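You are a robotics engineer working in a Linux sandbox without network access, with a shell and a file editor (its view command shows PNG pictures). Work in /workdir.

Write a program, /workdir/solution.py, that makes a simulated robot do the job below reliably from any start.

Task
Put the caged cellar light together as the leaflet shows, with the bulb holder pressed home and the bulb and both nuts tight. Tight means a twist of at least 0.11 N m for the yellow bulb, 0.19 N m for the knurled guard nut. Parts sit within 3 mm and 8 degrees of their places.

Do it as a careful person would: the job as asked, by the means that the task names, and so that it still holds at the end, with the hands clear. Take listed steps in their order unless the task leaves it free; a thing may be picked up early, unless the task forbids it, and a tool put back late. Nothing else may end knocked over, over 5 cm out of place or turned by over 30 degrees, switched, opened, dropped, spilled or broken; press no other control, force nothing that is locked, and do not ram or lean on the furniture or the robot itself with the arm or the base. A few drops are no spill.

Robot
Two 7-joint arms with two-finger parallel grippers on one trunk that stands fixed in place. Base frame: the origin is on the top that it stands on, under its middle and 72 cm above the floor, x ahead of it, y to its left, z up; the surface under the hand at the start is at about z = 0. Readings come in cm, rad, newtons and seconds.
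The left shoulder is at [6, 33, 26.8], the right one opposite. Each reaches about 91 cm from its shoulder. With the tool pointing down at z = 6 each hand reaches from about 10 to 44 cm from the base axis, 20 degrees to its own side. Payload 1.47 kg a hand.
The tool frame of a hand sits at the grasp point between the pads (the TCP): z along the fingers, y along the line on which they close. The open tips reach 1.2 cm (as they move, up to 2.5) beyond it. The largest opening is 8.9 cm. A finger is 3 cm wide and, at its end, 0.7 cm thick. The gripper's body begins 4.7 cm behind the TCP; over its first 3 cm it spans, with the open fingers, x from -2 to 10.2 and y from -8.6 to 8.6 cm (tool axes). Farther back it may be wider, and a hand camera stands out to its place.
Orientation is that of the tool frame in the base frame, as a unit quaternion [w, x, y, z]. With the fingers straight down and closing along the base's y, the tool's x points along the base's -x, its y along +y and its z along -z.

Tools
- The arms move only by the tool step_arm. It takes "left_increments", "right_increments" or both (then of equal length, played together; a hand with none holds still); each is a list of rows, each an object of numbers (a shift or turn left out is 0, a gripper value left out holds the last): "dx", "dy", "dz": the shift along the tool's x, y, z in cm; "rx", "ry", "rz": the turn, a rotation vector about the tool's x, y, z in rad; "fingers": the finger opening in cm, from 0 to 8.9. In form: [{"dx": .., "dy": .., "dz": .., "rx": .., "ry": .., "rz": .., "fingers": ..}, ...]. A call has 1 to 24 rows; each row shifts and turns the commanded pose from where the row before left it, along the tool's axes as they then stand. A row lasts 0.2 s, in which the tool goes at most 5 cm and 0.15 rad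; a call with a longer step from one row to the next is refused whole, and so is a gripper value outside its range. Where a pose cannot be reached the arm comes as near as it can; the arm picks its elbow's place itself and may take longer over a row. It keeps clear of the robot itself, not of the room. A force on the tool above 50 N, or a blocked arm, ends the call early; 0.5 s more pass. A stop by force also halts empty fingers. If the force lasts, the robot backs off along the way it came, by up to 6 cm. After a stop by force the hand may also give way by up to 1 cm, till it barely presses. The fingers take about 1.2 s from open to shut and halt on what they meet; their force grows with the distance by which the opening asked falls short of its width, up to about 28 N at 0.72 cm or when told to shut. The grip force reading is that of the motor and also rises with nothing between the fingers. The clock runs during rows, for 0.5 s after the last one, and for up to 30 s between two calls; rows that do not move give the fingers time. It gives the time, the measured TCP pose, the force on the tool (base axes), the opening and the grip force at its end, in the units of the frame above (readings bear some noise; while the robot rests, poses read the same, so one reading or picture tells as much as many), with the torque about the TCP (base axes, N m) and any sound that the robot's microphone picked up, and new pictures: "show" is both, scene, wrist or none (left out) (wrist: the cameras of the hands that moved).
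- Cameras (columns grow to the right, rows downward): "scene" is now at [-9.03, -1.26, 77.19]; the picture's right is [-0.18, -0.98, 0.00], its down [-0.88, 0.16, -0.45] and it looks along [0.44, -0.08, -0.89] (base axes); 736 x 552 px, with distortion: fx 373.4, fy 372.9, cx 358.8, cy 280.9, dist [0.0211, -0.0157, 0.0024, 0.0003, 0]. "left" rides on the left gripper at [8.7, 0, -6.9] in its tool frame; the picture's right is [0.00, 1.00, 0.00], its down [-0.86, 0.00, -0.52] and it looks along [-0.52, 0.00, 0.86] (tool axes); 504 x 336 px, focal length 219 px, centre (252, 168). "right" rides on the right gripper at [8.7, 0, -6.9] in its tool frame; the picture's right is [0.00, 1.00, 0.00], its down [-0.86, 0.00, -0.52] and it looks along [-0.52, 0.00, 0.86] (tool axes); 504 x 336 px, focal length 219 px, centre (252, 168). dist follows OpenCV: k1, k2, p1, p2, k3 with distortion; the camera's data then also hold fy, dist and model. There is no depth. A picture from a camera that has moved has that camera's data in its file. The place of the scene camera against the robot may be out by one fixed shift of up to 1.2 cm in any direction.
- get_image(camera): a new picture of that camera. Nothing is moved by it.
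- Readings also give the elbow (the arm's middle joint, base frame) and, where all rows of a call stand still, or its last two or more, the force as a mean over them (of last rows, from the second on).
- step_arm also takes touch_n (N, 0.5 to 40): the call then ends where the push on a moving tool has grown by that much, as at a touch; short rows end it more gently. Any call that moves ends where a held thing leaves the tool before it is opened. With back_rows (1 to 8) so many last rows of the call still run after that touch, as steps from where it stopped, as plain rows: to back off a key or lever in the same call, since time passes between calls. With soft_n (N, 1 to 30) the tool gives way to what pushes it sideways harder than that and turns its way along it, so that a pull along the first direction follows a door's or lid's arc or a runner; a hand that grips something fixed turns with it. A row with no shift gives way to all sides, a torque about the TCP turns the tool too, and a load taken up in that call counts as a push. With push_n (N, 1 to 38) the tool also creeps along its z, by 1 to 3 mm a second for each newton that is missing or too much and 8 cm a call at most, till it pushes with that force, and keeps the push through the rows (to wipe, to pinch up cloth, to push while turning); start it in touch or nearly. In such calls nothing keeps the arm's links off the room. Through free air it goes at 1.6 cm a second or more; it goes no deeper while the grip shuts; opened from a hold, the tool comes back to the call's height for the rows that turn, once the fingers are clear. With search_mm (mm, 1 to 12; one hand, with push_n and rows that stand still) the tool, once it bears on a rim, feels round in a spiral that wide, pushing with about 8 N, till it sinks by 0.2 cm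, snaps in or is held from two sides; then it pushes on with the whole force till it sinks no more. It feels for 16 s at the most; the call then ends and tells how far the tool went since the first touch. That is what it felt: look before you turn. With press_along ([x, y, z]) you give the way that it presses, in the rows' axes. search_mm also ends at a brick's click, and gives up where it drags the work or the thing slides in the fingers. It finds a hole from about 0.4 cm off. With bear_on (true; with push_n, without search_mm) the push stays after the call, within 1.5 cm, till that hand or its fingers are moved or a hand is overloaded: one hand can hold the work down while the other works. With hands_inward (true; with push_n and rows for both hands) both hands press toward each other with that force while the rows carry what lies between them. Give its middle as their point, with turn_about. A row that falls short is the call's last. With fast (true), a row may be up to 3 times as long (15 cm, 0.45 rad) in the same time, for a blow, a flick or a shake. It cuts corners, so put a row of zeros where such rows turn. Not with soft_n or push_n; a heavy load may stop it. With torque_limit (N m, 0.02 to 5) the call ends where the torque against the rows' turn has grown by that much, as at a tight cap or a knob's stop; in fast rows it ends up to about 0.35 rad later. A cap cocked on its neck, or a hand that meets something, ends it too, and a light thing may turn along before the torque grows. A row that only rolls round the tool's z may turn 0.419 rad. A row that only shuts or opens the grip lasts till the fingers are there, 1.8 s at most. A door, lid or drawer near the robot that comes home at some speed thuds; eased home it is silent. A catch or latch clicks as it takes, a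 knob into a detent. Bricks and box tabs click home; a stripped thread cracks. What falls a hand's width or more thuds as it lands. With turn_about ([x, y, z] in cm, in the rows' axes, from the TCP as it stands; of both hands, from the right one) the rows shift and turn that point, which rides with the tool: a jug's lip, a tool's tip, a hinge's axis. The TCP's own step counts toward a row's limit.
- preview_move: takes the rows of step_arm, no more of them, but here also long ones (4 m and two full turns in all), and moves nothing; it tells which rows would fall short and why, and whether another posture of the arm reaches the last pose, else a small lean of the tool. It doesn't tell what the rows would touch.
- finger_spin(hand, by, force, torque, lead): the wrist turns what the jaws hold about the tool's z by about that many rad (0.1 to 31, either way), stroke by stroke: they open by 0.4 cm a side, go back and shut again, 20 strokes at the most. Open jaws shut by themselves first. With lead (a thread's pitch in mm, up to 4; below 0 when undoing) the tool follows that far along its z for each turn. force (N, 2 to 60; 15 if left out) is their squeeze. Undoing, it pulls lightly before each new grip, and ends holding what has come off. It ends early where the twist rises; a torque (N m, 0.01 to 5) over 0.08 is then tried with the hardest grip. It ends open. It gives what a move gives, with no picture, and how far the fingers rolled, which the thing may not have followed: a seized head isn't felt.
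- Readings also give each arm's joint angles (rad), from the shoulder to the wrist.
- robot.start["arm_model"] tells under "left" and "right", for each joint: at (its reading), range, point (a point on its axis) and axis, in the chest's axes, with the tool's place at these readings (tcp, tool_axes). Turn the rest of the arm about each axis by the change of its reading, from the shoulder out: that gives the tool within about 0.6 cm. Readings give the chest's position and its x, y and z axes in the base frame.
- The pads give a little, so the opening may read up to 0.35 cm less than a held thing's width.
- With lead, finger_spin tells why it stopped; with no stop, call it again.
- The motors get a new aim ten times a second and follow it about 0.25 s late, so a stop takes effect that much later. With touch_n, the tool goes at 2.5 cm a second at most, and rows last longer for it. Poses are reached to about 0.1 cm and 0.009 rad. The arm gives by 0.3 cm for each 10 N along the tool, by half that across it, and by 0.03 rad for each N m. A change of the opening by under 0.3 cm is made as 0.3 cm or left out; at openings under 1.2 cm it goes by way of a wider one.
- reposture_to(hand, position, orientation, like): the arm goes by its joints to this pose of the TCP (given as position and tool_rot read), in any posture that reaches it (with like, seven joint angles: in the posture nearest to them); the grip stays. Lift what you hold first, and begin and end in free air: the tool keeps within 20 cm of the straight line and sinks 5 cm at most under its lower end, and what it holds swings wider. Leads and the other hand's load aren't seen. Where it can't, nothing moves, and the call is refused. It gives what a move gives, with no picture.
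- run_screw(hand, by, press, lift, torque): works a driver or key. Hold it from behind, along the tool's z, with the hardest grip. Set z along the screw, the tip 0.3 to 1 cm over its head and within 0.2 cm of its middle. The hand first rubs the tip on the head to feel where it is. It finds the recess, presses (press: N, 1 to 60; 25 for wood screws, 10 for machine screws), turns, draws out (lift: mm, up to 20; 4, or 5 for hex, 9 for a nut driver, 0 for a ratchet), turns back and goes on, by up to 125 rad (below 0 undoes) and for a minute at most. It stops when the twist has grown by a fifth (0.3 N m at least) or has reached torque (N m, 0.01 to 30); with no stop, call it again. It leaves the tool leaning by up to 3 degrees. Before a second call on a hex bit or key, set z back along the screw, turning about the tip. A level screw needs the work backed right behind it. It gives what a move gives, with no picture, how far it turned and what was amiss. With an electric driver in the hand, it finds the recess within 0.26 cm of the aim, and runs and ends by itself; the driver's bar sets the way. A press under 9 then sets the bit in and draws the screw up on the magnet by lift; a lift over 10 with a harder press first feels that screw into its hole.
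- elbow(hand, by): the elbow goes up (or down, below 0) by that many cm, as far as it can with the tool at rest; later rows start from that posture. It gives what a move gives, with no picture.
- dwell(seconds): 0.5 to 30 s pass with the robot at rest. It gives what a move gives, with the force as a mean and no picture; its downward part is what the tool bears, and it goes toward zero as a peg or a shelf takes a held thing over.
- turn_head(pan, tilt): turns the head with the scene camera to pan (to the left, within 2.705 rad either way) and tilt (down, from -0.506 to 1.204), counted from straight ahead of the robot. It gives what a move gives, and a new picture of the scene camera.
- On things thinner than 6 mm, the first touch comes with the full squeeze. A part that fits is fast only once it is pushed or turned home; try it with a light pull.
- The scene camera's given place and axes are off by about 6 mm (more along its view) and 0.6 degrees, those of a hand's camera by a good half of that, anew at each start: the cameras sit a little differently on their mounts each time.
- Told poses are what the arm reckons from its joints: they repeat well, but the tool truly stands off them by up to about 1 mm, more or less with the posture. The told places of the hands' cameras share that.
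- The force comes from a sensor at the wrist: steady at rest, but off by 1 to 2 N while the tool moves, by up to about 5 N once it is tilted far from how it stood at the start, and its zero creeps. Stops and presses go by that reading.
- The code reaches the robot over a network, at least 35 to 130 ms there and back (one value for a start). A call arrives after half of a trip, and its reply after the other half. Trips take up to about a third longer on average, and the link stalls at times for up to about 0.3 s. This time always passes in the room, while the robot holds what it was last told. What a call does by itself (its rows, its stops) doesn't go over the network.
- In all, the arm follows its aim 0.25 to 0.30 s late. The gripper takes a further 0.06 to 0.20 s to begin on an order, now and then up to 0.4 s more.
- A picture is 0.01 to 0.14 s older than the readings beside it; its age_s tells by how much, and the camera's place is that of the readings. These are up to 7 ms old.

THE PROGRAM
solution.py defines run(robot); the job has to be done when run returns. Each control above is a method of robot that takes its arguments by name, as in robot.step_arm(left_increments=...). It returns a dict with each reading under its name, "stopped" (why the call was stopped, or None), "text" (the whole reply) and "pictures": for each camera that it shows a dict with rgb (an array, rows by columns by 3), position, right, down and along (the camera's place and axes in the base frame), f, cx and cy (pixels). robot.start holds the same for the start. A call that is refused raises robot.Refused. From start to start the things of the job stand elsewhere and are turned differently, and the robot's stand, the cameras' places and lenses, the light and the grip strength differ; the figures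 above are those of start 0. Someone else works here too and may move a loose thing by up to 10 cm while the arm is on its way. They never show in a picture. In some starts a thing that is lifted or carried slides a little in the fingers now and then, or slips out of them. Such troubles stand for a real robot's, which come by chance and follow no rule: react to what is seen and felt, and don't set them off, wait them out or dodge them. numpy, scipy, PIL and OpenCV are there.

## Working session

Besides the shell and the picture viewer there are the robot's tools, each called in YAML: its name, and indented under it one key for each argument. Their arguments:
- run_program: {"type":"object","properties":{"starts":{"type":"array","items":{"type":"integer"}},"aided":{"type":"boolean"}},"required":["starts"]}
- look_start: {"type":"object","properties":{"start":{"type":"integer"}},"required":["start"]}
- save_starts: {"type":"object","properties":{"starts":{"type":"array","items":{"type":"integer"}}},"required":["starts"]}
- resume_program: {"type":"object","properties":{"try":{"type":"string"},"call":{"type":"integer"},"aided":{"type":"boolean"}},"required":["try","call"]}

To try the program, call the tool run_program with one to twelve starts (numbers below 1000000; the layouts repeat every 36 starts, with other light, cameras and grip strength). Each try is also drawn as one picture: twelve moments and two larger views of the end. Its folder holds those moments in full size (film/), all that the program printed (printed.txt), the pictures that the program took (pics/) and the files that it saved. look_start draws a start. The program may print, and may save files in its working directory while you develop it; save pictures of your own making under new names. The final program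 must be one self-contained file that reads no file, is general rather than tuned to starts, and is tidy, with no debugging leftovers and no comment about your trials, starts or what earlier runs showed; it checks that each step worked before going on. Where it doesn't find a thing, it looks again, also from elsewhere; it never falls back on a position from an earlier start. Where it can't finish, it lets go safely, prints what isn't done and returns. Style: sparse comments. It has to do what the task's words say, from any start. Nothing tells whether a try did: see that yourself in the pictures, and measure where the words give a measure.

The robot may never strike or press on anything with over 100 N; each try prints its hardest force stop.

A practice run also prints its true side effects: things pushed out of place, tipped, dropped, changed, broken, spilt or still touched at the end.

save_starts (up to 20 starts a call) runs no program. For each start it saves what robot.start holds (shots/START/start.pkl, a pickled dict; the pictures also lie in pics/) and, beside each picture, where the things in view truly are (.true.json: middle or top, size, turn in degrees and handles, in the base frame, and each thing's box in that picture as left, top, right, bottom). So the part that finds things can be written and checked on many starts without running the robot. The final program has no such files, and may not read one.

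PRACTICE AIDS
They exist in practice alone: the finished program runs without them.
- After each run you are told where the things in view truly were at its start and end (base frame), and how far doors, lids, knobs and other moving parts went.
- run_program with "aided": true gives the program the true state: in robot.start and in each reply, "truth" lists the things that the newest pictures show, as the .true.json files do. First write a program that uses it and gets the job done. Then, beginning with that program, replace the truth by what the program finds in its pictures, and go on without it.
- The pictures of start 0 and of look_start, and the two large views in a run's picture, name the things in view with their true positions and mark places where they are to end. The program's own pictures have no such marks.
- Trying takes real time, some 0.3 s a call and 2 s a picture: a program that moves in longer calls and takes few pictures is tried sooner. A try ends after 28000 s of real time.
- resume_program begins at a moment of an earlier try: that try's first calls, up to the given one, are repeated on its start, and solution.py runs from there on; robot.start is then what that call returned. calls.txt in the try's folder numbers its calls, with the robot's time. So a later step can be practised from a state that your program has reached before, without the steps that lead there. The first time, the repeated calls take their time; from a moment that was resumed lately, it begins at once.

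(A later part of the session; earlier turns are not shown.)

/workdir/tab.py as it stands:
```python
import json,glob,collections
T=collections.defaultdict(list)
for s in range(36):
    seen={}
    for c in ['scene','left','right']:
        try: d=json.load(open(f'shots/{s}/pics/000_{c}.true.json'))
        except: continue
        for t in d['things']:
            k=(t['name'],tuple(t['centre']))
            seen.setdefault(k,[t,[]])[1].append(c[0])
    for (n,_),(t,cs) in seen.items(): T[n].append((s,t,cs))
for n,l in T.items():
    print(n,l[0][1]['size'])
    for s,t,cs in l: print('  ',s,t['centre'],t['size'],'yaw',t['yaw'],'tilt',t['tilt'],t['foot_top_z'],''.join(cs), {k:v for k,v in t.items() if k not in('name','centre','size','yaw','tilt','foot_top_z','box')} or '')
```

```bash
cd /workdir; python3 tab.py | sed -n 200,250p | awk '{print $1,$2,$3,$4,$9,$11}' | column -c 200
cat > lib_dev.py <<'E'
import numpy as np, cv2
from scipy.spatial.transform import Rotation as Rot
def q2R(q): return Rot.from_quat([q[1],q[2],q[3],q[0]]).as_matrix()
E
cat > solution.py <<'E'
import numpy as np
from scipy.spatial.transform import Rotation as Rot
def q2R(q): return Rot.from_quat([q[1],q[2],q[3],q[0]]).as_matrix()
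def Rz(a): return Rot.from_euler('z',a,degrees=True).as_matrix()
def Ry(a): return Rot.from_euler('y',a,degrees=True).as_matrix()
DOWN=np.diag([-1.,1,-1])
class A:
    def __init__(s,robot):
        s.r=robot; s.last=robot.start
    def pose(s,h): return np.array(s.last[h+'_position']),q2R(s.last[h+'_tool_rot'])
    def move(s,h,p,R,show=None,**k):
        p0,R0=s.pose(h); p=np.array(p,float)
        rv=Rot.from_matrix(R0.T@R).as_rotvec()
        n=int(max(1,np.ceil(np.linalg.norm(p-p0)/3),np.ceil(np.linalg.norm(rv)/0.12)))
        rows=[]
        for i in range(n):
            Ri=R0@Rot.from_rotvec(rv*i/n).as_matrix()
            d=Ri.T@(p-p0)/n
            rows.append(dict(dx=d[0],dy=d[1],dz=d[2],rx=rv[0]/n,ry=rv[1]/n,rz=rv[2]/n))
        while rows:
            kw={h+'_increments':rows[:24]}; rows=rows[24:]
            if show and not rows: kw['show']=show
            s.last=s.r.step_arm(**kw,**k)
        print(h,p,s.last[h+'_position'],s.last['stopped'])
def run(robot):
    a=A(robot)
    for y in (-5,-15,-25):
        for z in (30,22):
            a.move('left',[52,y,z+4],Ry(-25)@DOWN,show='wrist')
    print(a.last['text'])
    print(a.last.keys())
    a.move('left',[40,-16,30],DOWN)
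    a.move('left',[38,-16,14],DOWN,show='both')
    a.move('left',[34,-16,10],DOWN,show='wrist')
    a.move('left',[36,-31,11],DOWN,show='wrist')
    a.move('left',[45,-28,8],DOWN,show='wrist')
    a.move('left',[36,-20,22],DOWN)
    a.move('left',[38,8,22],DOWN,show='wrist')
    a.move('left',[26,8,22],DOWN,show='wrist')
    a.move('left',[24,8,10],DOWN,show='wrist')
    a.move('left',[24,8,22],DOWN)
E
```

```text
bash: column: command not found
```

run_program:
  starts: [0]

```text
start 0: the program ran to its end; ended at 30 s after 16 calls; force stops 0; side effects: none; picture: runs/004_start0/film.png
truly, at the start (base frame, cm): copper collar middle [42.5, -24.0, 1.6], turned 64.0 degrees; globe gasket middle [26.2, 8.8, 2.3], turned -90.0 degrees; glass globe middle [12.1, -1.1, 3.1], turned 92.0 degrees; wire guard middle [41.1, 7.7, 7.7], turned -144.0 degrees; porcelain bulb holder middle [36.2, -31.0, 4.2], turned -90.0 degrees; yellow bulb middle [45.3, -32.8, 1.7], turned 125.0 degrees; knurled guard nut middle [21.8, -36.7, 2.0], turned -56.0 degrees; knurled guard nut middle [19.9, -22.3, 1.2], turned 94.0 degrees; light base middle [31.8, -16.0, 3.9], turned -90.0 degrees; light parts board middle [31.2, -16.0, 1.6], turned -90.0 degrees; cellar light leaflet middle [63.3, -15.0, 13.3], turned -91.0 degrees
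truly, at the end (base frame, cm): copper collar middle [42.5, -24.0, 1.6], turned 64.0 degrees; globe gasket middle [26.2, 8.8, 2.3], turned -90.0 degrees; glass globe middle [12.1, -1.1, 3.1], turned 92.0 degrees; wire guard middle [41.1, 7.7, 7.7], turned -144.0 degrees; porcelain bulb holder middle [36.2, -31.0, 4.2], turned -90.0 degrees; yellow bulb middle [45.3, -32.8, 1.7], turned 125.0 degrees; knurled guard nut middle [21.8, -36.7, 2.0], turned -56.0 degrees; knurled guard nut middle [19.9, -22.3, 1.2], turned 94.0 degrees; knurled hood nut middle [26.5, 25.0, 1.8], turned -90.0 degrees; projector lamp middle [34.8, 26.3, 4.6], turned -90.0 degrees; knurled hood nut middle [26.5, 30.6, 1.8], turned -90.0 degrees; light base middle [31.8, -16.0, 3.9], turned -90.0 degrees; barrel holder middle [44.0, 26.3, 4.0], turned -90.0 degrees; projector parts board middle [36.0, 30.8, 1.4], turned -90.0 degrees; light parts board middle [31.2, -16.0, 1.6], turned -90.0 degrees; fan wheel middle [31.5, 35.3, 2.2], turned -90.0 degrees
left [52. -5. 34.] [51.98, -4.99, 34.05] None
left [52. -5. 26.] [52.13, -4.98, 25.99] None
left [ 52. -15.  34.] [51.99, -15.04, 33.97] None
left [ 52. -15.  26.] [51.96, -14.91, 25.95] None
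left [ 52. -25.  34.] [51.84, -23.4, 32.71] None
left [ 52. -25.  26.] [52.05, -24.95, 25.91] None
t: 9.1
left_position: [52.05, -24.95, 25.91]
left_tool_rot: [0.217, 0.001, 0.976, 0.001]
left_ft_force: [-0.1, -0.4, 0.5]
left_wrist_torque: [0.05, 0.02, 0.02]
left_width: 8.87
left_grasp_force: 0.2
left_joint angles: [0.953, 0.888, 0.14, 0.749, -0.499, 1.304, -2.032]
left_elbow: [20.5, 11.41, 41.32]
right_position: [41.3, -49.45, 29.47]
right_tool_rot: [0.0, -0.001, 1.0, 0.0]
right_ft_force: [0.0, 0.0, 0.0]
right_wrist_torque: [0.0, 0.0, 0.0]
right_width: 8.87
right_grasp_force: 0.1
right_joint angles: [-1.162, -0.382, 0.616, 2.152, 0.225, 1.312, 2.501]
right_elbow: [6.0, -25.4, 55.6]
left joints allow a turn about the tool's z of: [1.047, -5.236]
chest position: [0.0, 0.0, 26.79]
chest axes: [[1.0, 0.0, 0.0], [0.0, 1.0, 0.0], [0.0, 0.0, 1.0]]
head pan, tilt: [-0.178, 1.105]
dict_keys(['stopped', 'text', 't', 'left_position', 'left_tool_rot', 'left_ft_force', 'left_wrist_torque', 'left_width', 'left_grasp_force', 'left_joint angles', 'left_elbow', 'right_position', 'right_tool_rot', 'right_ft_force', 'right_wrist_torque', 'right_width', 'right_grasp_force', 'right_joint angles', 'right_elbow', "left joints allow a turn about the tool's z of", 'chest position', 'chest axes', 'head pan, tilt', 'pictures'])
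left [ 40. -16.  30.] [39.91, -16.08, 30.06] None
left [ 38. -16.  14.] [38.06, -15.95, 13.93] None
left [ 34. -16.  10.] [33.96, -15.98, 10.02] None
left [ 36. -31.  11.] [36.0, -30.97, 11.14] None
left [ 45. -28.   8.] [45.01, -27.88, 8.04] None
left [ 36. -20.  22.] [36.02, -19.93, 21.96] None
left [38.  8. 22.] [37.89, 7.83, 21.9] None
left [26.  8. 22.] [26.0, 8.07, 22.06] None
left [24.  8. 10.] [23.94, 7.94, 9.99] None
left [24.  8. 22.] [23.95, 8.0, 22.0] None
```

```bash
cd /workdir; ls runs/004_start0 runs/004_start0/pics runs/004_start0/film; cat runs/004_start0/calls.txt | cut -c1-200 | head -30
cat > mont.py <<'E'
import sys,cv2,numpy as np
def mont(files,out,cols=2,scale=1.0,rot=False):
    ims=[]
    for f in files:
        im=cv2.imread(f) if isinstance(f,str) else f
        if rot: im=im[::-1,::-1].copy()
        if scale!=1: im=cv2.resize(im,None,fx=scale,fy=scale,interpolation=cv2.INTER_CUBIC if scale>1 else cv2.INTER_AREA)
        if isinstance(f,str): cv2.putText(im,'/'.join(f.split('/')[-3:]).replace('pics/','').replace('.png',''),(3,12),0,0.4,(0,255,0),1)
        ims.append(im)
    h=max(i.shape[0] for i in ims); w=max(i.shape[1] for i in ims)
    rows=(len(ims)+cols-1)//cols
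    M=np.zeros((rows*h,cols*w,3),np.uint8)
    for k,i in enumerate(ims): M[k//cols*h:k//cols*h+i.shape[0],k%cols*w:k%cols*w+i.shape[1]]=i
    cv2.imwrite(out,M)
if __name__=='__main__':
    out,cols,scale,rot=sys.argv[1],int(sys.argv[2]),float(sys.argv[3]),int(sys.argv[4])
    mont(sys.argv[5:],out,cols,scale,rot)
E
python3 mont.py /tmp/m.png 3 1 1 $(ls runs/004_start0/pics/*left.png | sed -n 2,7p)
```

```text
runs/004_start0:
calls.txt
film
film.png
pics
printed.txt
solution.py

runs/004_start0/film:
00_0s.png
01_6s.png
02_6s.png
03_11s.png
04_11s.png
05_13s.png
06_13s.png
07_20s.png
08_20s.png
09_25s.png
10_25s.png
11_30s.png

runs/004_start0/pics:
000_left.json
000_left.png
000_right.json
000_right.png
000_scene.json
000_scene.png
001_left.json
001_left.png
002_left.json
002_left.png
003_left.json
003_left.png
004_left.json
004_left.png
006_left.json
006_left.png
007_left.json
007_left.png
010_left.json
010_left.png
010_scene.json
010_scene.png
011_left.json
011_left.png
012_left.json
012_left.png
013_left.json
013_left.png
016_left.json
016_left.png
018_left.json
018_left.png
019_left.json
019_left.png
1 1.6 s step_arm
2 2.9 s step_arm
3 4.5 s step_arm
4 5.9 s step_arm
5 7.8 s step_arm
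6 9.1 s step_arm
7 11.1 s step_arm
8 13.1 s step_arm
9 14.2 s step_arm
10 16.8 s step_arm
11 19.7 s step_arm
12 21.9 s step_arm
13 25.3 s step_arm
14 26.7 s step_arm
15 28.4 s step_arm
16 30.0 s step_arm
```

View /tmp/m.png

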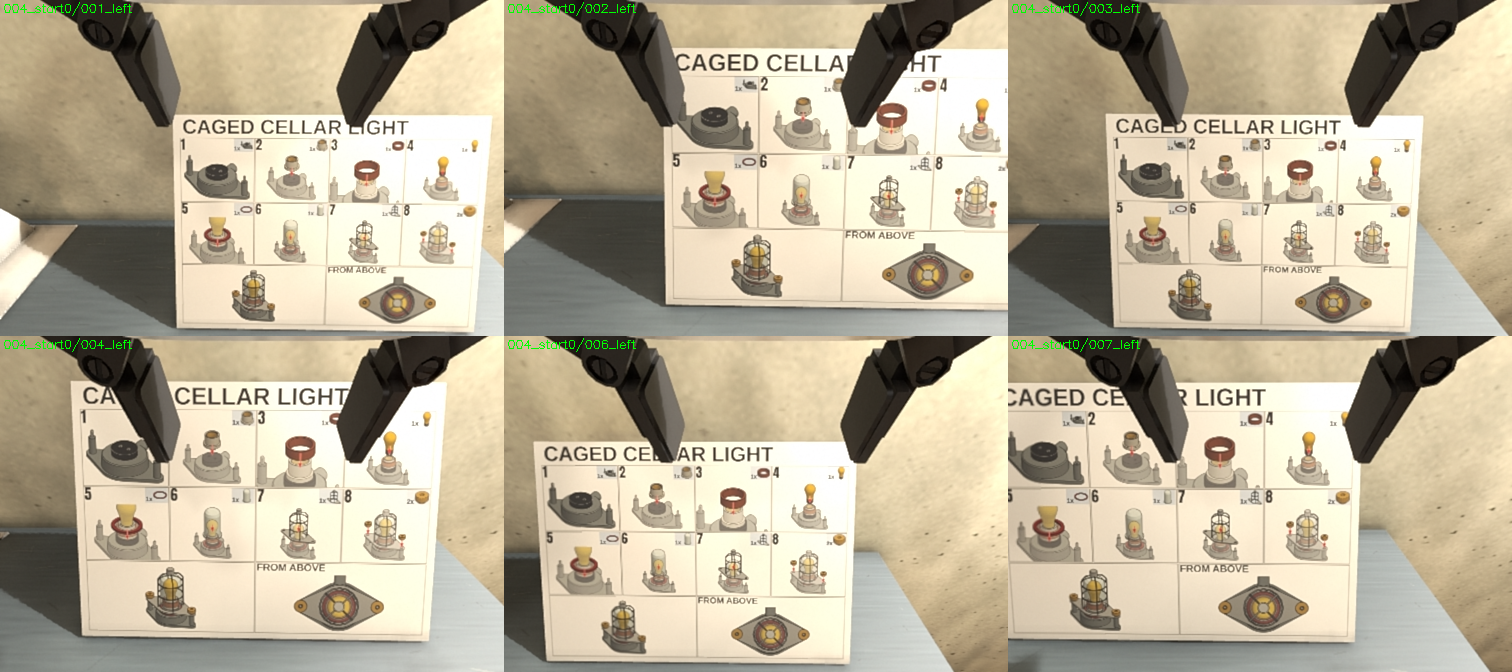

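```bash
cd /workdir; python3 mont.py /tmp/m.png 3 1.2 1 runs/004_start0/pics/{010,011,012,013,016,018,019}_left.png
```

```text
(no output)
```

View /tmp/m.png

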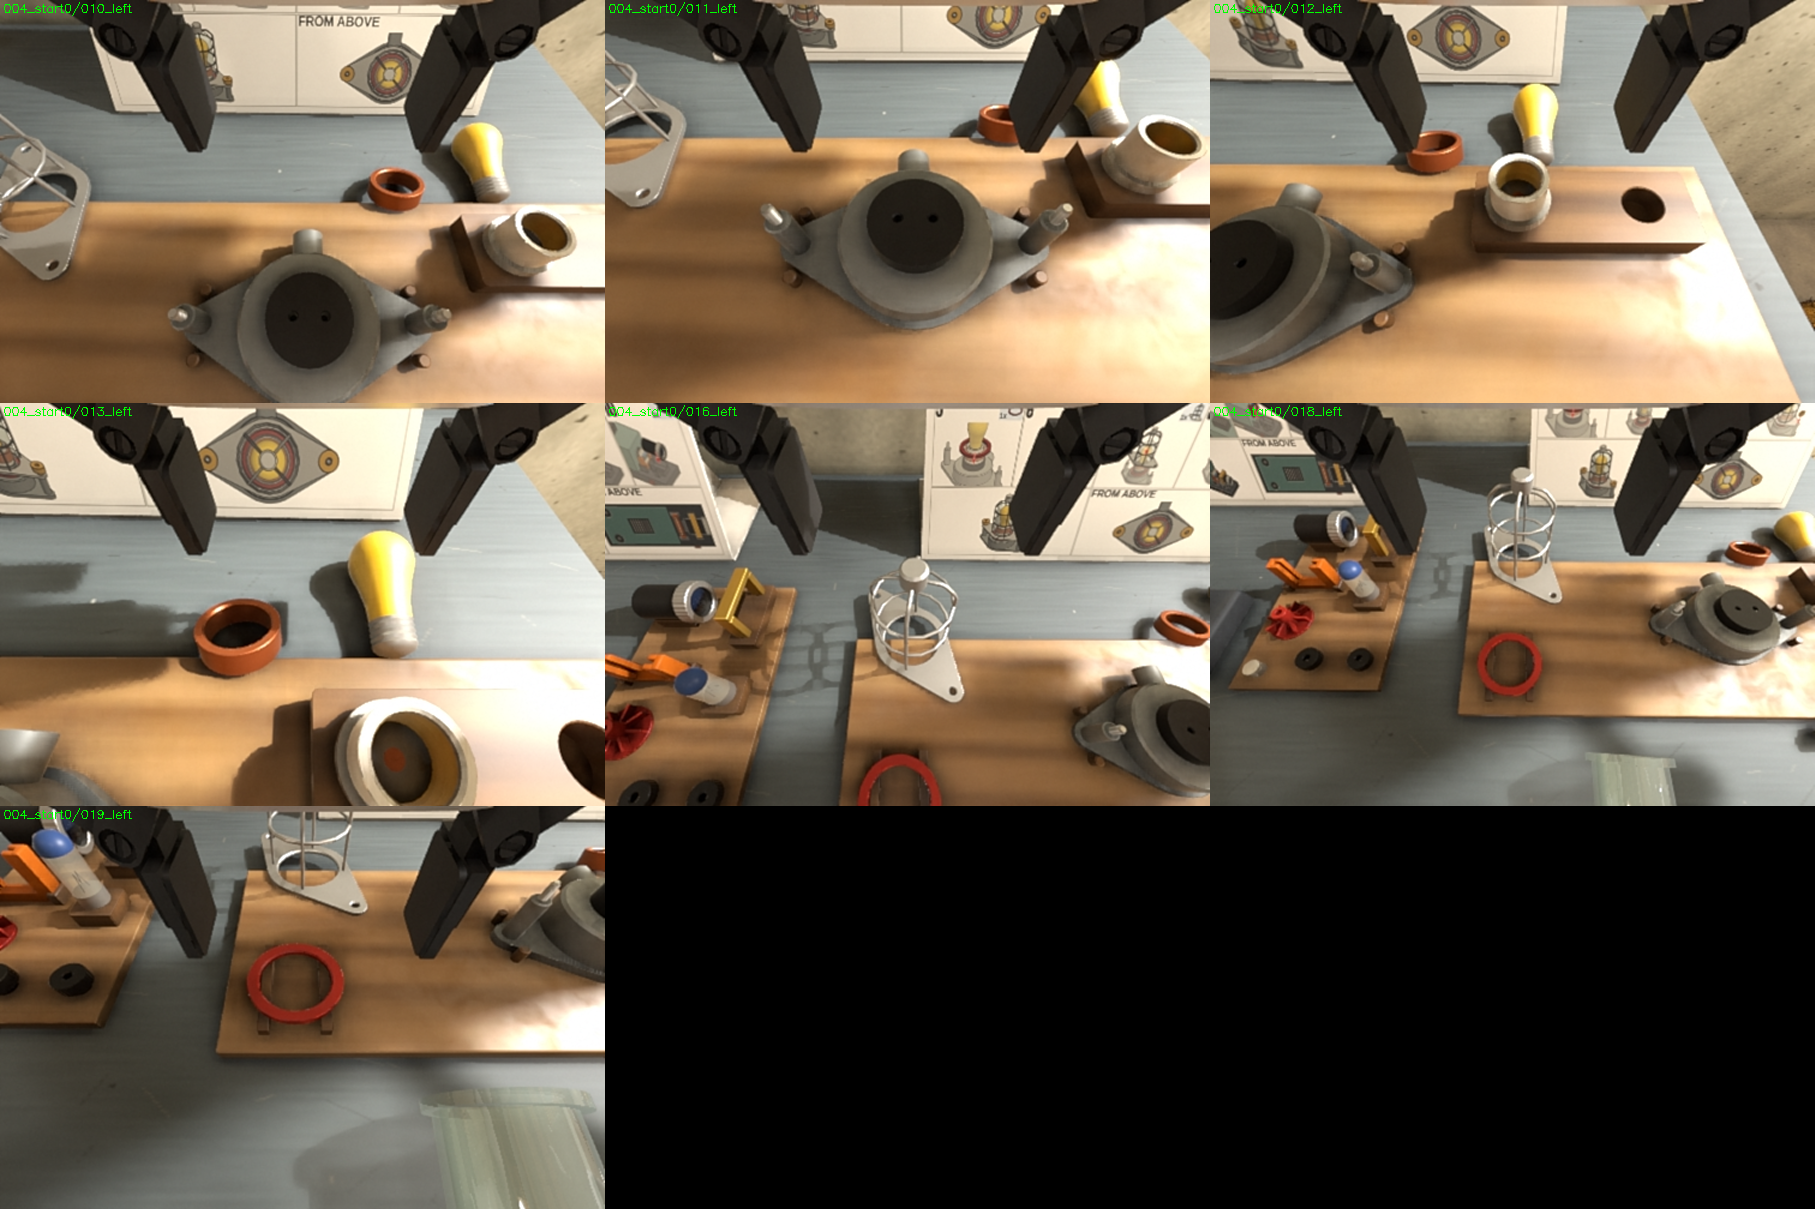

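View /workdir/runs/004_start0/film.png

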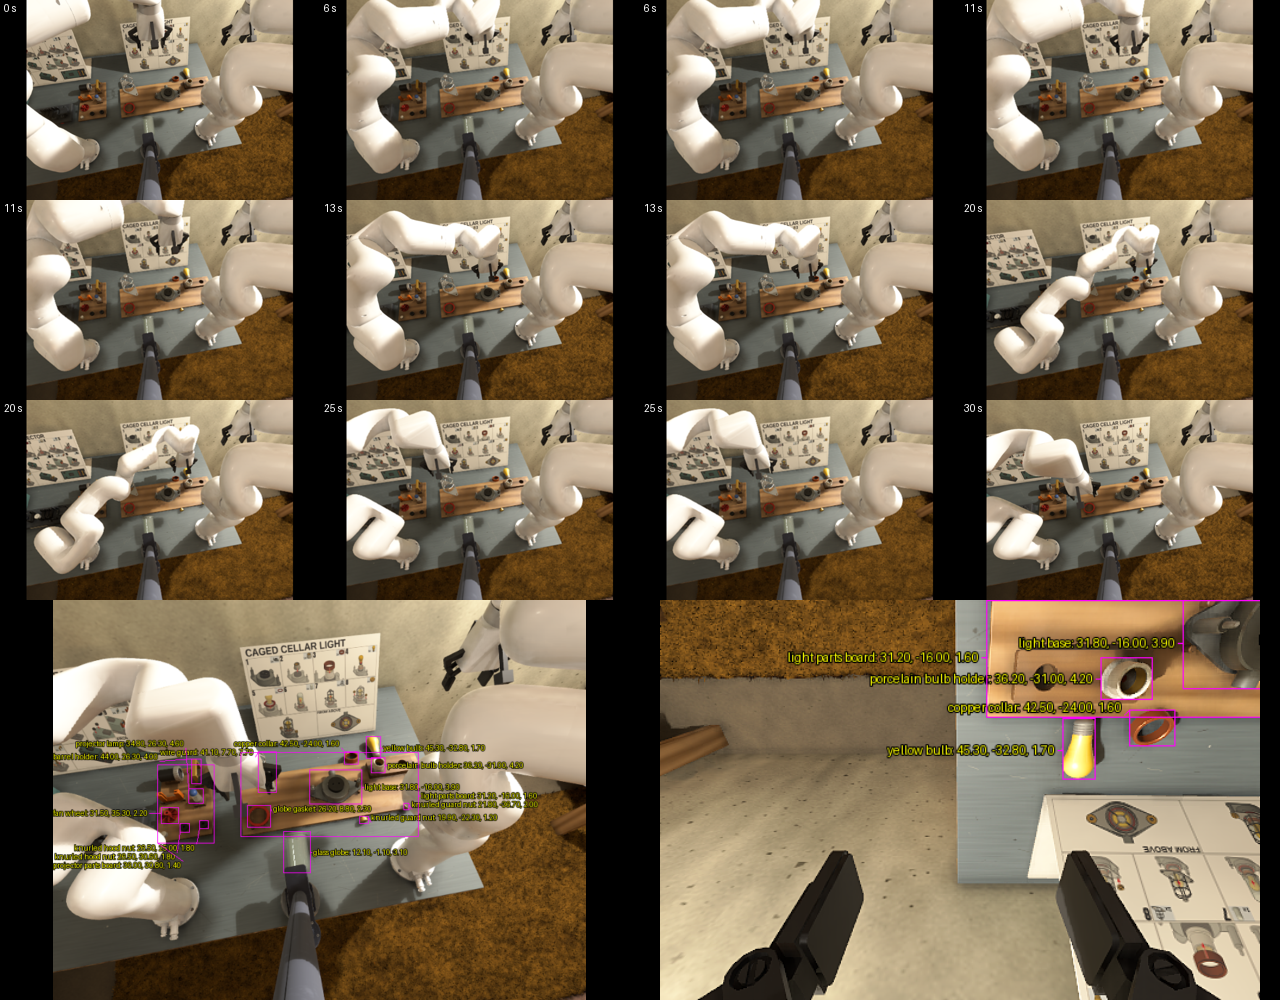

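```bash
cd /workdir; python3 tab.py | sed -n 200,250p | awk '{printf "%s %s%s%s t%s | ", $1,$2,$3,$4,$11}'; echo; python3 -c "
import cv2,mont
ims=[]
for s in [2,3,4,6,8,10,11,13,14,22,27,34]:
    im=cv2.imread(f'shots/{s}/pics/000_scene.png')[130:450,150:630].copy()
    cv2.putText(im,str(s),(3,22),0,0.8,(0,255,0),2); ims.append(im)
mont.mont(ims,'/tmp/m.png',4)
"; pip list 2>/dev/null | head -40; which gcc g++ cc
```

```text
14 [34.8,-35.2,2.8] t78 | 15 [42.4,-38.8,2.5] t69 | 16 [16.5,-35.0,2.8] t76 | 17 [22.3,-8.6,2.9] t84 | 18 [42.8,-40.1,2.3] t96 | 19 [47.5,-10.6,1.8] t82 | 20 [43.3,-3.5,2.3] t95 | 21 [43.1,-37.7,1.7] t83 | 22 [12.4,-7.0,1.8] t82 | 23 [12.3,-17.6,1.8] t82 | 24 [35.7,-13.9,3.0] t82 | 25 [42.7,-4.9,2.3] t97 | 26 [39.8,-28.0,1.7] t83 | 28 [14.4,-24.5,2.3] t96 | 29 [51.5,-9.2,1.8] t82 | 30 [19.1,-22.5,2.3] t95 | 31 [48.5,-12.2,1.8] t82 | 32 [19.0,-37.4,2.2] t95 | 33 [27.7,-44.1,3.0] t82 | 34 [46.1,-31.6,1.8] t82 | 35 [11.2,-9.2,1.8] t82 | knurled guardnut[2.4, t | 0 [21.8,-36.7,2.0] t0 | 0 [19.9,-22.3,1.2] t90 | 1 [27.2,-37.9,2.0] t0 | 1 [18.6,-21.3,0.8] t0 | 2 [17.7,-21.8,0.8] t0 | 2 [19.2,-34.8,0.8] t0 | 3 [43.8,-27.1,0.8] t0 | 3 [16.5,-25.3,0.8] t0 | 4 [18.2,-48.7,0.8] t0 | 4 [20.2,-18.9,1.1] t55 | 5 [42.2,-26.6,1.1] t55 | 5 [19.0,-19.5,0.8] t0 | 6 [35.6,-7.0,2.0] t0 | 6 [39.5,-38.7,0.8] t0 | 7 [40.8,-37.1,2.0] t0 | 7 [44.8,-13.7,0.8] t0 | 8 [14.0,2.9,0.8] t0 | 8 [37.9,-33.1,0.8] t0 | 9 [30.0,-42.3,0.8] t0 | 9 [19.6,-38.1,1.2] t90 | 10 [12.4,-16.4,0.8] t0 | 10 [25.0,-32.5,2.0] t0 | 11 [31.6,-39.0,2.0] t0 | 11 [43.9,-40.7,0.8] t0 | 12 [39.9,-12.2,0.8] t0 | 12 [31.3,-37.2,1.2] t90 | 13 [44.0,-35.5,0.8] t0 | 13 [29.8,-40.0,2.0] t0 | 14 [22.5,-22.8,2.0] t0 | which: no gcc in (/usr/local/sbin:/usr/local/bin:/usr/sbin:/usr/bin:/sbin:/bin)
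which: no g++ in (/usr/local/sbin:/usr/local/bin:/usr/sbin:/usr/bin:/sbin:/bin)
which: no cc in (/usr/local/sbin:/usr/local/bin:/usr/sbin:/usr/bin:/sbin:/bin)
```

View /tmp/m.png

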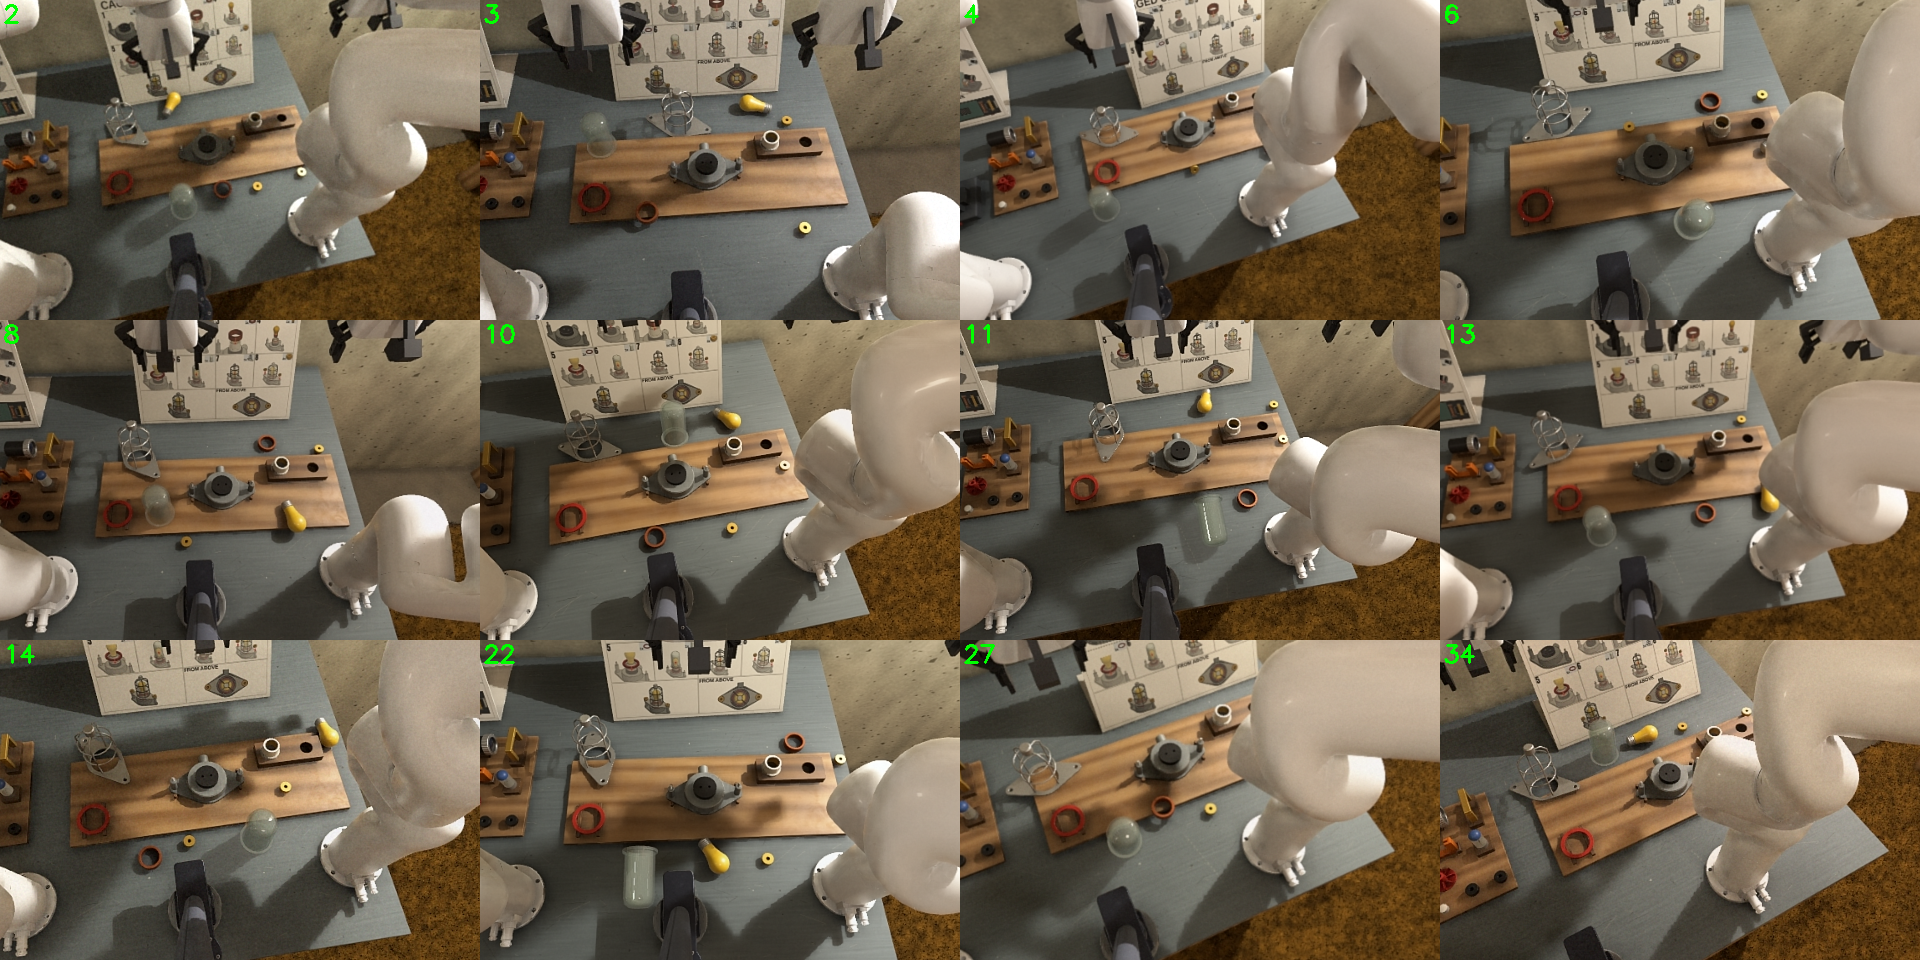

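```bash
cd /workdir; cat > base_dev.py <<'E'
import numpy as np, pickle
from scipy.spatial.transform import Rotation as Rot
def q2R(q): return Rot.from_quat([q[1],q[2],q[3],q[0]]).as_matrix()
def Rz(a): return Rot.from_euler('z',a,degrees=True).as_matrix()
def Ry(a): return Rot.from_euler('y',a,degrees=True).as_matrix()
def Rx(a): return Rot.from_euler('x',a,degrees=True).as_matrix()
DOWN=np.diag([-1.,1,-1])
CAM=np.array([8.7,0,-6.9]); ALONG=np.array([-0.517,0,0.856])
class A:
    def __init__(s,robot):
        s.r=robot; s.last=robot.start; s.log=[]
        s.cmd={h:s.pose(h) for h in('left','right')}
    def pose(s,h): return np.array(s.last[h+'_position']),q2R(s.last[h+'_tool_rot'])
    def move(s,h,p,R=None,show=None,v=3,w=0.12,fingers=None,**k):
        p0,R0=s.cmd[h]; p=np.array(p,float)
        if R is None: R=R0
        rv=Rot.from_matrix(R0.T@R).as_rotvec()
        n=int(max(1,np.ceil(np.linalg.norm(p-p0)/v),np.ceil(np.linalg.norm(rv)/w)))
        rows=[]
        for i in range(n):
            Ri=R0@Rot.from_rotvec(rv*i/n).as_matrix()
            d=Ri.T@(p-p0)/n
            rows.append(dict(dx=d[0],dy=d[1],dz=d[2],rx=rv[0]/n,ry=rv[1]/n,rz=rv[2]/n))
            if fingers is not None: rows[-1]['fingers']=fingers
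        while rows:
            kw={h+'_increments':rows[:24]}; rows=rows[24:]
            if show and not rows: kw['show']=show
            s.last=s.r.step_arm(**kw,**k)
            if s.last['stopped']: break
        s.log.append(s.last)
        pm,Rm=s.pose(h)
        ang=np.degrees(Rot.from_matrix(Rm@R.T).as_rotvec())
        s.cmd[h]=(p,R)
        if s.last['stopped'] or np.linalg.norm(pm-p)>0.5 or np.linalg.norm(ang)>2: s.cmd[h]=(pm,Rm)
        print(h,np.round(p,2),'err',np.round(pm-p,2),np.round(ang,1),s.last['stopped'],'F',s.last[h+'_ft_force'],'q',np.round(s.last[h+'_joint angles'],2))
        return s.last
    def grip(s,h,wd):
        s.last=s.r.step_arm(**{h+'_increments':[dict(fingers=wd)]})
        print(h,'grip',wd,s.last[h+'_width'],s.last[h+'_grasp_force'],s.last['stopped'])
        return s.last[h+'_width']
    def lookat(s,h,target,dist,yaw,tilt,show='wrist'):
        R=Rz(yaw)@Ry(-tilt)@DOWN
        p=np.array(target)-dist*(R@ALONG)-R@CAM
        return s.move(h,p,R,show=show)
E
cat base_dev.py > solution.py; cat >> solution.py <<'E'
def run(robot):
    a=A(robot)
    for y in (-3,-12,-20):
        a.move('left',[53,y,26],Ry(-35)@DOWN,show='wrist')
    for y in (-20,-12,-3):
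        a.move('left',[53,y,20],Ry(-35)@DOWN,show='wrist')
    a.move('left',[40,-10,30],DOWN)
    a.lookat('left',[31.2,-16,5],14,0,0)
    a.lookat('left',[31.2,-16,5],14,0,25)
    a.lookat('left',[31.2,-16,8],14,0,40)
    a.lookat('left',[31.2,-16,5],14,0,-25)
    a.lookat('left',[31.2,-16,5],14,-60,15)
    a.move('left',[36,-5,30],DOWN)
    a.lookat('left',[41.1,7.7,8],17,0,0)
    a.lookat('left',[41.1,7.7,8],17,0,30)
    a.lookat('left',[41.1,7.7,8],17,-54,30)
    a.lookat('left',[41.1,7.7,8],20,-54,-20)
    a.move('left',[30,5,30],Rz(-90)@DOWN)
    a.lookat('left',[12.1,-1.1,3.5],20,-90,0)
    a.lookat('left',[12.1,-1.1,3.5],16,-90,25)
    a.move('left',[30,10,30],Rz(-90)@DOWN)
    a.move('left',[30,10,30],Rz(-160)@Ry(-30)@DOWN,show='wrist')
    a.move('left',[30,10,30],Rz(-90)@DOWN)
    a.move('left',[35,15,30],DOWN)
    a.lookat('right',[36.2,-31,4.5],13,0,0)
    a.lookat('right',[36.2,-31,4.5],13,30,25)
    a.lookat('right',[45.3,-32.8,1.7],14,0,0)
    a.lookat('right',[45.3,-32.8,1.7],14,90,0)
    a.lookat('right',[42.5,-24,1.6],14,90,0)
    a.move('right',[35,-25,25],Rz(90)@DOWN)
    a.lookat('right',[19.9,-22.3,1.2],13,90,0)
    a.lookat('right',[19.9,-22.3,1.2],13,150,0)
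    a.lookat('right',[21.8,-36.7,2.0],13,150,0)
    print(a.last['text'])
E
```

```text
(no output)
```

run_program:
  starts: [0]

```text
start 0: the program ran to its end; ended at 68 s after 33 calls; force stops 0; side effects: none; picture: runs/005_start0/film.png
truly, at the start (base frame, cm): copper collar middle [42.5, -24.0, 1.6], turned 64.0 degrees; globe gasket middle [26.2, 8.8, 2.3], turned -90.0 degrees; glass globe middle [12.1, -1.1, 3.1], turned 92.0 degrees; wire guard middle [41.1, 7.7, 7.7], turned -144.0 degrees; porcelain bulb holder middle [36.2, -31.0, 4.2], turned -90.0 degrees; yellow bulb middle [45.3, -32.8, 1.7], turned 125.0 degrees; knurled guard nut middle [21.8, -36.7, 2.0], turned -56.0 degrees; knurled guard nut middle [19.9, -22.3, 1.2], turned 94.0 degrees; light base middle [31.8, -16.0, 3.9], turned -90.0 degrees; light parts board middle [31.2, -16.0, 1.6], turned -90.0 degrees; cellar light leaflet middle [63.3, -15.0, 13.3], turned -91.0 degrees
truly, at the end (base frame, cm): copper collar middle [42.5, -24.0, 1.6], turned 64.0 degrees; globe gasket middle [26.2, 8.8, 2.3], turned -90.0 degrees; glass globe middle [12.1, -1.1, 3.1], turned 92.0 degrees; wire guard middle [41.1, 7.7, 7.7], turned -144.0 degrees; porcelain bulb holder middle [36.2, -31.0, 4.2], turned -90.0 degrees; yellow bulb middle [45.3, -32.8, 1.7], turned 125.0 degrees; knurled guard nut middle [21.8, -36.7, 2.0], turned -56.0 degrees; knurled guard nut middle [19.9, -22.3, 1.2], turned 94.0 degrees; light base middle [31.8, -16.0, 3.9], turned -90.0 degrees; light parts board middle [31.2, -16.0, 1.6], turned -90.0 degrees; projector lamp middle [34.8, 26.3, 4.6], turned -90.0 degrees; barrel holder middle [44.0, 26.3, 4.0], turned -90.0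 degrees; knurled hood nut middle [26.5, 25.0, 1.8], turned -90.0 degrees; projector parts board middle [36.0, 30.8, 1.4], turned -90.0 degrees; knurled hood nut middle [26.5, 30.6, 1.8], turned -90.0 degrees; slide carrier middle [37.0, 34.3, 3.3], turned 0.0 degrees
[-0.1, 0.6, 0.2] q [ 3.06 -1.96 -0.42  2.11 -1.12  2.54 -3.06]
left [30. 10. 30.] err [0.02 0.07 0.03] [ 0.1 -0.1 -0.2] None F [-0.1, 0.2, -0.1] q [ 2.78 -1.66 -0.69  2.15 -1.07  2.33 -2.76]
left [35. 15. 30.] err [ 0.06 -0.03 -0.02] [ 0.2  0.1 -0.3] None F [-0.1, 0.1, 0.5] q [ 2.42 -1.5  -0.8   2.14 -1.02  2.15 -1.52]
right [ 38.18 -31.     8.73] err [0.03 0.06 0.04] [-0.1  0.1  0.1] None F [0.2, 0.3, 0.3] q [-0.91 -0.43  1.04  2.72  0.56  0.73  2.79]
right [ 36.21 -31.     9.17] err [-0.04  0.02  0.04] [-0.2 -0.3 -0.4] None F [0.0, -0.2, 0.9] q [-0.34 -0.54  0.52  3.02  1.22  0.43  1.7 ]
right [ 46.76 -32.8    6.78] err [ 0.12 -0.06  0.09] [ 0.  -0.1 -0.1] None F [0.0, 0.0, 0.1] q [-1.97 -0.21  1.99  2.46  0.33  0.62  2.91]
right [ 45.3  -31.34   6.78] err [0.02 0.01 0.02] [-0.  -0.2 -0.2] None F [0.2, -0.1, 0.1] q [-2.03 -0.08  2.09  2.52  0.13  0.58  1.52]
right [ 42.5  -22.54   6.68] err [-0.03 -0.01  0.03] [-0.1 -0.1 -0.2] None F [-0.2, 0.1, 0.0] q [-1.83 -0.    2.11  2.57  0.01  0.56  1.85]
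right [ 35. -25.  25.] err [0.03 0.03 0.09] [-0.  -0.3 -0.2] None F [0.4, 0.0, 0.1] q [-2.11  0.76  2.54  2.5  -0.42  1.33  2.25]
right [ 19.9  -20.32   5.43] err [ 2.09 -0.59  2.82] [-0.1 -0.1 -0.2] None F [0.3, 0.0, 0.1] q [-2.18  0.87  2.68  3.13 -0.46  0.88  2.52]
right [ 18.19 -21.31   5.43] err [3.05 0.33 2.27] [ -0.   -0.1 -48.4] None F [0.2, 0.1, 0.2] q [-2.24  0.87  2.77  3.16 -0.38  0.86  2.28]
right [ 20.09 -35.71   6.23] err [ 1.16 14.73  1.48] [ -0.   -0.1 -48.6] None F [0.2, 0.1, 0.2] q [-2.24  0.87  2.77  3.16 -0.38  0.86  2.28]
t: 67.5
left_position: [35.08, 14.94, 29.99]
left_tool_rot: [-0.001, 0.003, 1.0, 0.002]
left_ft_force: [0.0, 0.3, 0.4]
left_wrist_torque: [-0.05, -0.01, 0.0]
left_width: 8.87
left_grasp_force: 0.0
left_joint angles: [2.423, -1.496, -0.799, 2.142, -1.018, 2.15, -1.525]
left_elbow: [30.19, 49.17, 32.58]
right_position: [21.25, -20.98, 7.71]
right_tool_rot: [0.0, 0.774, -0.633, 0.001]
right_ft_force: [0.2, 0.1, 0.2]
right_wrist_torque: [-0.02, 0.02, 0.0]
right_width: 8.87
right_grasp_force: 0.1
right_joint angles: [-2.243, 0.874, 2.772, 3.159, -0.379, 0.859, 2.279]
right_elbow: [-4.52, -49.3, 49.41]
right hand out of reach, approached as far as the arm can: row 1 (row 1: the arm would meet the robot's body; short by 1.9 cm and 0.105 rad)
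right joints allow a turn about the tool's z of: [0.873, 0.0]
chest position: [0.0, 0.0, 26.79]
chest axes: [[1.0, 0.0, 0.0], [0.0, 1.0, 0.0], [0.0, 0.0, 1.0]]
head pan, tilt: [-0.178, 1.105]
```

```bash
cd /workdir; head -24 runs/005_start0/printed.txt | cut -c1-190; ls runs/005_start0/pics/*.png | xargs -n1 basename | tr '\n' ' '; python3 mont.py /tmp/m.png 3 1.3 1 runs/005_start0/pics/00{1,2,3,4,5,6}_left.png
```

```text
left [53. -3. 26.] err [-0.03  0.04  0.01] [-0.   0.3  0.1] None F [-0.2, -0.2, 0.5] q [ 0.72  0.12  0.03  1.98 -0.67  0.69 -1.94]
left [ 53. -12.  26.] err [ 0.04  0.03 -0.05] [0.1 0.1 0. ] None F [0.0, -0.4, 0.1] q [ 0.81  0.34  0.09  1.68 -0.69  0.83 -1.86]
left [ 53. -20.  26.] err [ 0.04  0.   -0.03] [-0.   0.1  0.1] None F [0.3, -0.2, 0.8] q [ 0.9   0.58  0.11  1.31 -0.68  1.   -1.85]
left [ 53. -20.  20.] err [-0.01  0.04 -0.04] [-0.1 -0.   0.1] None F [0.2, 0.1, 0.9] q [ 0.9   0.62  0.09  1.41 -0.74  0.88 -1.76]
left [ 53. -12.  20.] err [0.   0.07 0.03] [-0.2 -0.1 -0.1] None F [0.1, -0.7, 0.9] q [ 0.84  0.4   0.03  1.76 -0.76  0.71 -1.76]
left [53. -3. 20.] err [-0.03  0.06 -0.08] [-0.1  0.1 -0. ] None F [-0.2, -0.2, 0.2] q [ 0.74  0.2  -0.    2.05 -0.8   0.56 -1.79]
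left [ 40. -10.  30.] err [ 0.03  0.01 -0.07] [ 0.2 -0.2 -0.1] None F [-0.1, 0.0, 0.5] q [ 0.73  0.25  0.2   1.53 -0.05  1.37 -2.21]
left [ 32.66 -16.    10.08] err [-0.03  0.09  0.03] [0.1 0.1 0.1] None F [-0.3, 0.3, 0.2] q [ 0.89  0.44  0.2   1.84 -0.11  0.87 -1.99]
left [ 30.38 -16.    10.23] err [ 0.    0.04 -0.04] [-0.1  0.  -0. ] None F [0.2, 0.1, 0.3] q [ 1.18  0.35  0.04  2.04 -0.67  0.72 -1.41]
left [ 29.05 -16.    12.83] err [ 0.02  0.02 -0.02] [ 0.   0.1 -0.1] None F [0.4, -0.6, 0.9] q [ 1.34  0.31  0.    2.06 -0.97  0.86 -1.11]
left [ 34.67 -16.     8.99] err [-0.06  0.02  0.02] [-0.  -0.  -0.2] None F [-0.1, 0.2, 0.0] q [ 0.72  0.7   0.26  1.48  0.19  1.25 -2.29]
left [ 31.25 -16.08  10.29] err [-0.03  0.   -0.01] [ 0.   0.2 -0. ] None F [0.6, 0.4, 0.3] q [ 0.73  0.31  0.37  2.14 -0.26  0.46 -2.91]
left [36. -5. 30.] err [ 0.05  0.07 -0.03] [-0.2  0.   0.1] None F [0.8, 0.3, 0.3] q [ 0.62  0.01  0.28  1.82 -0.    1.31 -2.24]
left [41.01  7.7  15.65] err [ 0.05  0.01 -0.09] [0. 0. 0.] None F [-0.3, -0.1, 0.6] q [ 0.48 -0.03  0.14  2.3   0.    0.88 -2.52]
left [37.2   7.7  14.58] err [ 0.02 -0.02 -0.13] [-0.  -0.   0.1] None F [-0.3, -0.5, 0.1] q [ 0.4  -0.29  0.37  2.72 -0.7   0.4  -1.75]
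left [38.81 10.86 14.58] err [ 0.03  0.02 -0.08] [-0.  -0.1 -0.3] None F [0.6, 0.4, 0.7] q [ 1.41 -0.54 -1.08  2.81 -0.78  0.22 -3.07]
left [42.25  6.12 18.16] err [ 0.05  0.02 -0.1 ] [-0.1  0.3  0.2] None F [-0.2, 0.1, 0.1] q [ 2.76 -0.7  -1.79  1.78 -0.64  1.61 -2.93]
left [30.  5. 30.] err [ 0.06  0.1  -0.04] [-0.1 -0.2 -0.2] None F [-0.1, 0.4, 0.2] q [ 2.44 -1.1  -0.96  2.13 -0.84  1.76 -3.06]
left [12.1   0.54 13.72] err [ 0.02 -0.02 -0.07] [ 0.1 -0.2 -0.2] None F [-0.1, -0.5, 0.0] q [ 2.69 -0.99 -1.2   2.58 -0.96  1.27 -2.57]
left [12.1   1.38  9.84] err [-0.01  0.04 -0.06] [ 0.3  0.2 -0.3] None F [0.4, 0.5, 0.7] q [ 2.31 -1.17 -1.35  2.95 -1.56  0.86 -2.46]
left [30. 10. 30.] err [ 0.04 -0.06 -0.04] [-0.2  0.2 -0. ] None F [0.4, 0.4, 0.2] q [ 2.39 -1.29 -0.86  2.2  -0.88  1.92 -3.02]
left [30. 10. 30.] err [-0.05  0.02 -0.1 ] [ 16.4 -11.2  42.6] None F [-0.1, 0.6, 0.2] q [ 3.06 -1.96 -0.42  2.11 -1.12  2.54 -3.06]
left [30. 10. 30.] err [0.02 0.07 0.03] [ 0.1 -0.1 -0.2] None F [-0.1, 0.2, -0.1] q [ 2.78 -1.66 -0.69  2.15 -1.07  2.33 -2.76]
left [35. 15. 30.] err [ 0.06 -0.03 -0.02] [ 0.2  0.1 -0.3] None F [-0.1, 0.1, 0.5] q [ 2.42 -1.5  -0.8   2.14 -1.02  2.15 -1.52]
000_left.png 000_right.png 000_scene.png 001_left.png 002_left.png 003_left.png 004_left.png 006_left.png 007_left.png 010_left.png 011_left.png 013_left.png 014_left.png 015_left.png 018_left.png 019_left.png 021_left.png 022_left.png 025_left.png 026_left.png 029_left.png 033_right.png 034_right.png 035_right.png 037_right.png 038_right.png 041_right.png 042_right.png 043_right.png [ WARN:0@0.118] global loadsave.cpp:275 findDecoder imread_('runs/005_start0/pics/005_left.png'): can't open/read file: check file path/integrity
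Traceback (most recent call last):
  File "/workdir/mont.py", line 17, in <module>
    mont(sys.argv[5:],out,cols,scale,rot)
    ~~~~^^^^^^^^^^^^^^^^^^^^^^^^^^^^^^^^^
  File "/workdir/mont.py", line 6, in mont
    if rot: im=im[::-1,::-1].copy()
               ~~^^^^^^^^^^^
TypeError: 'NoneType' object is not subscriptable
```

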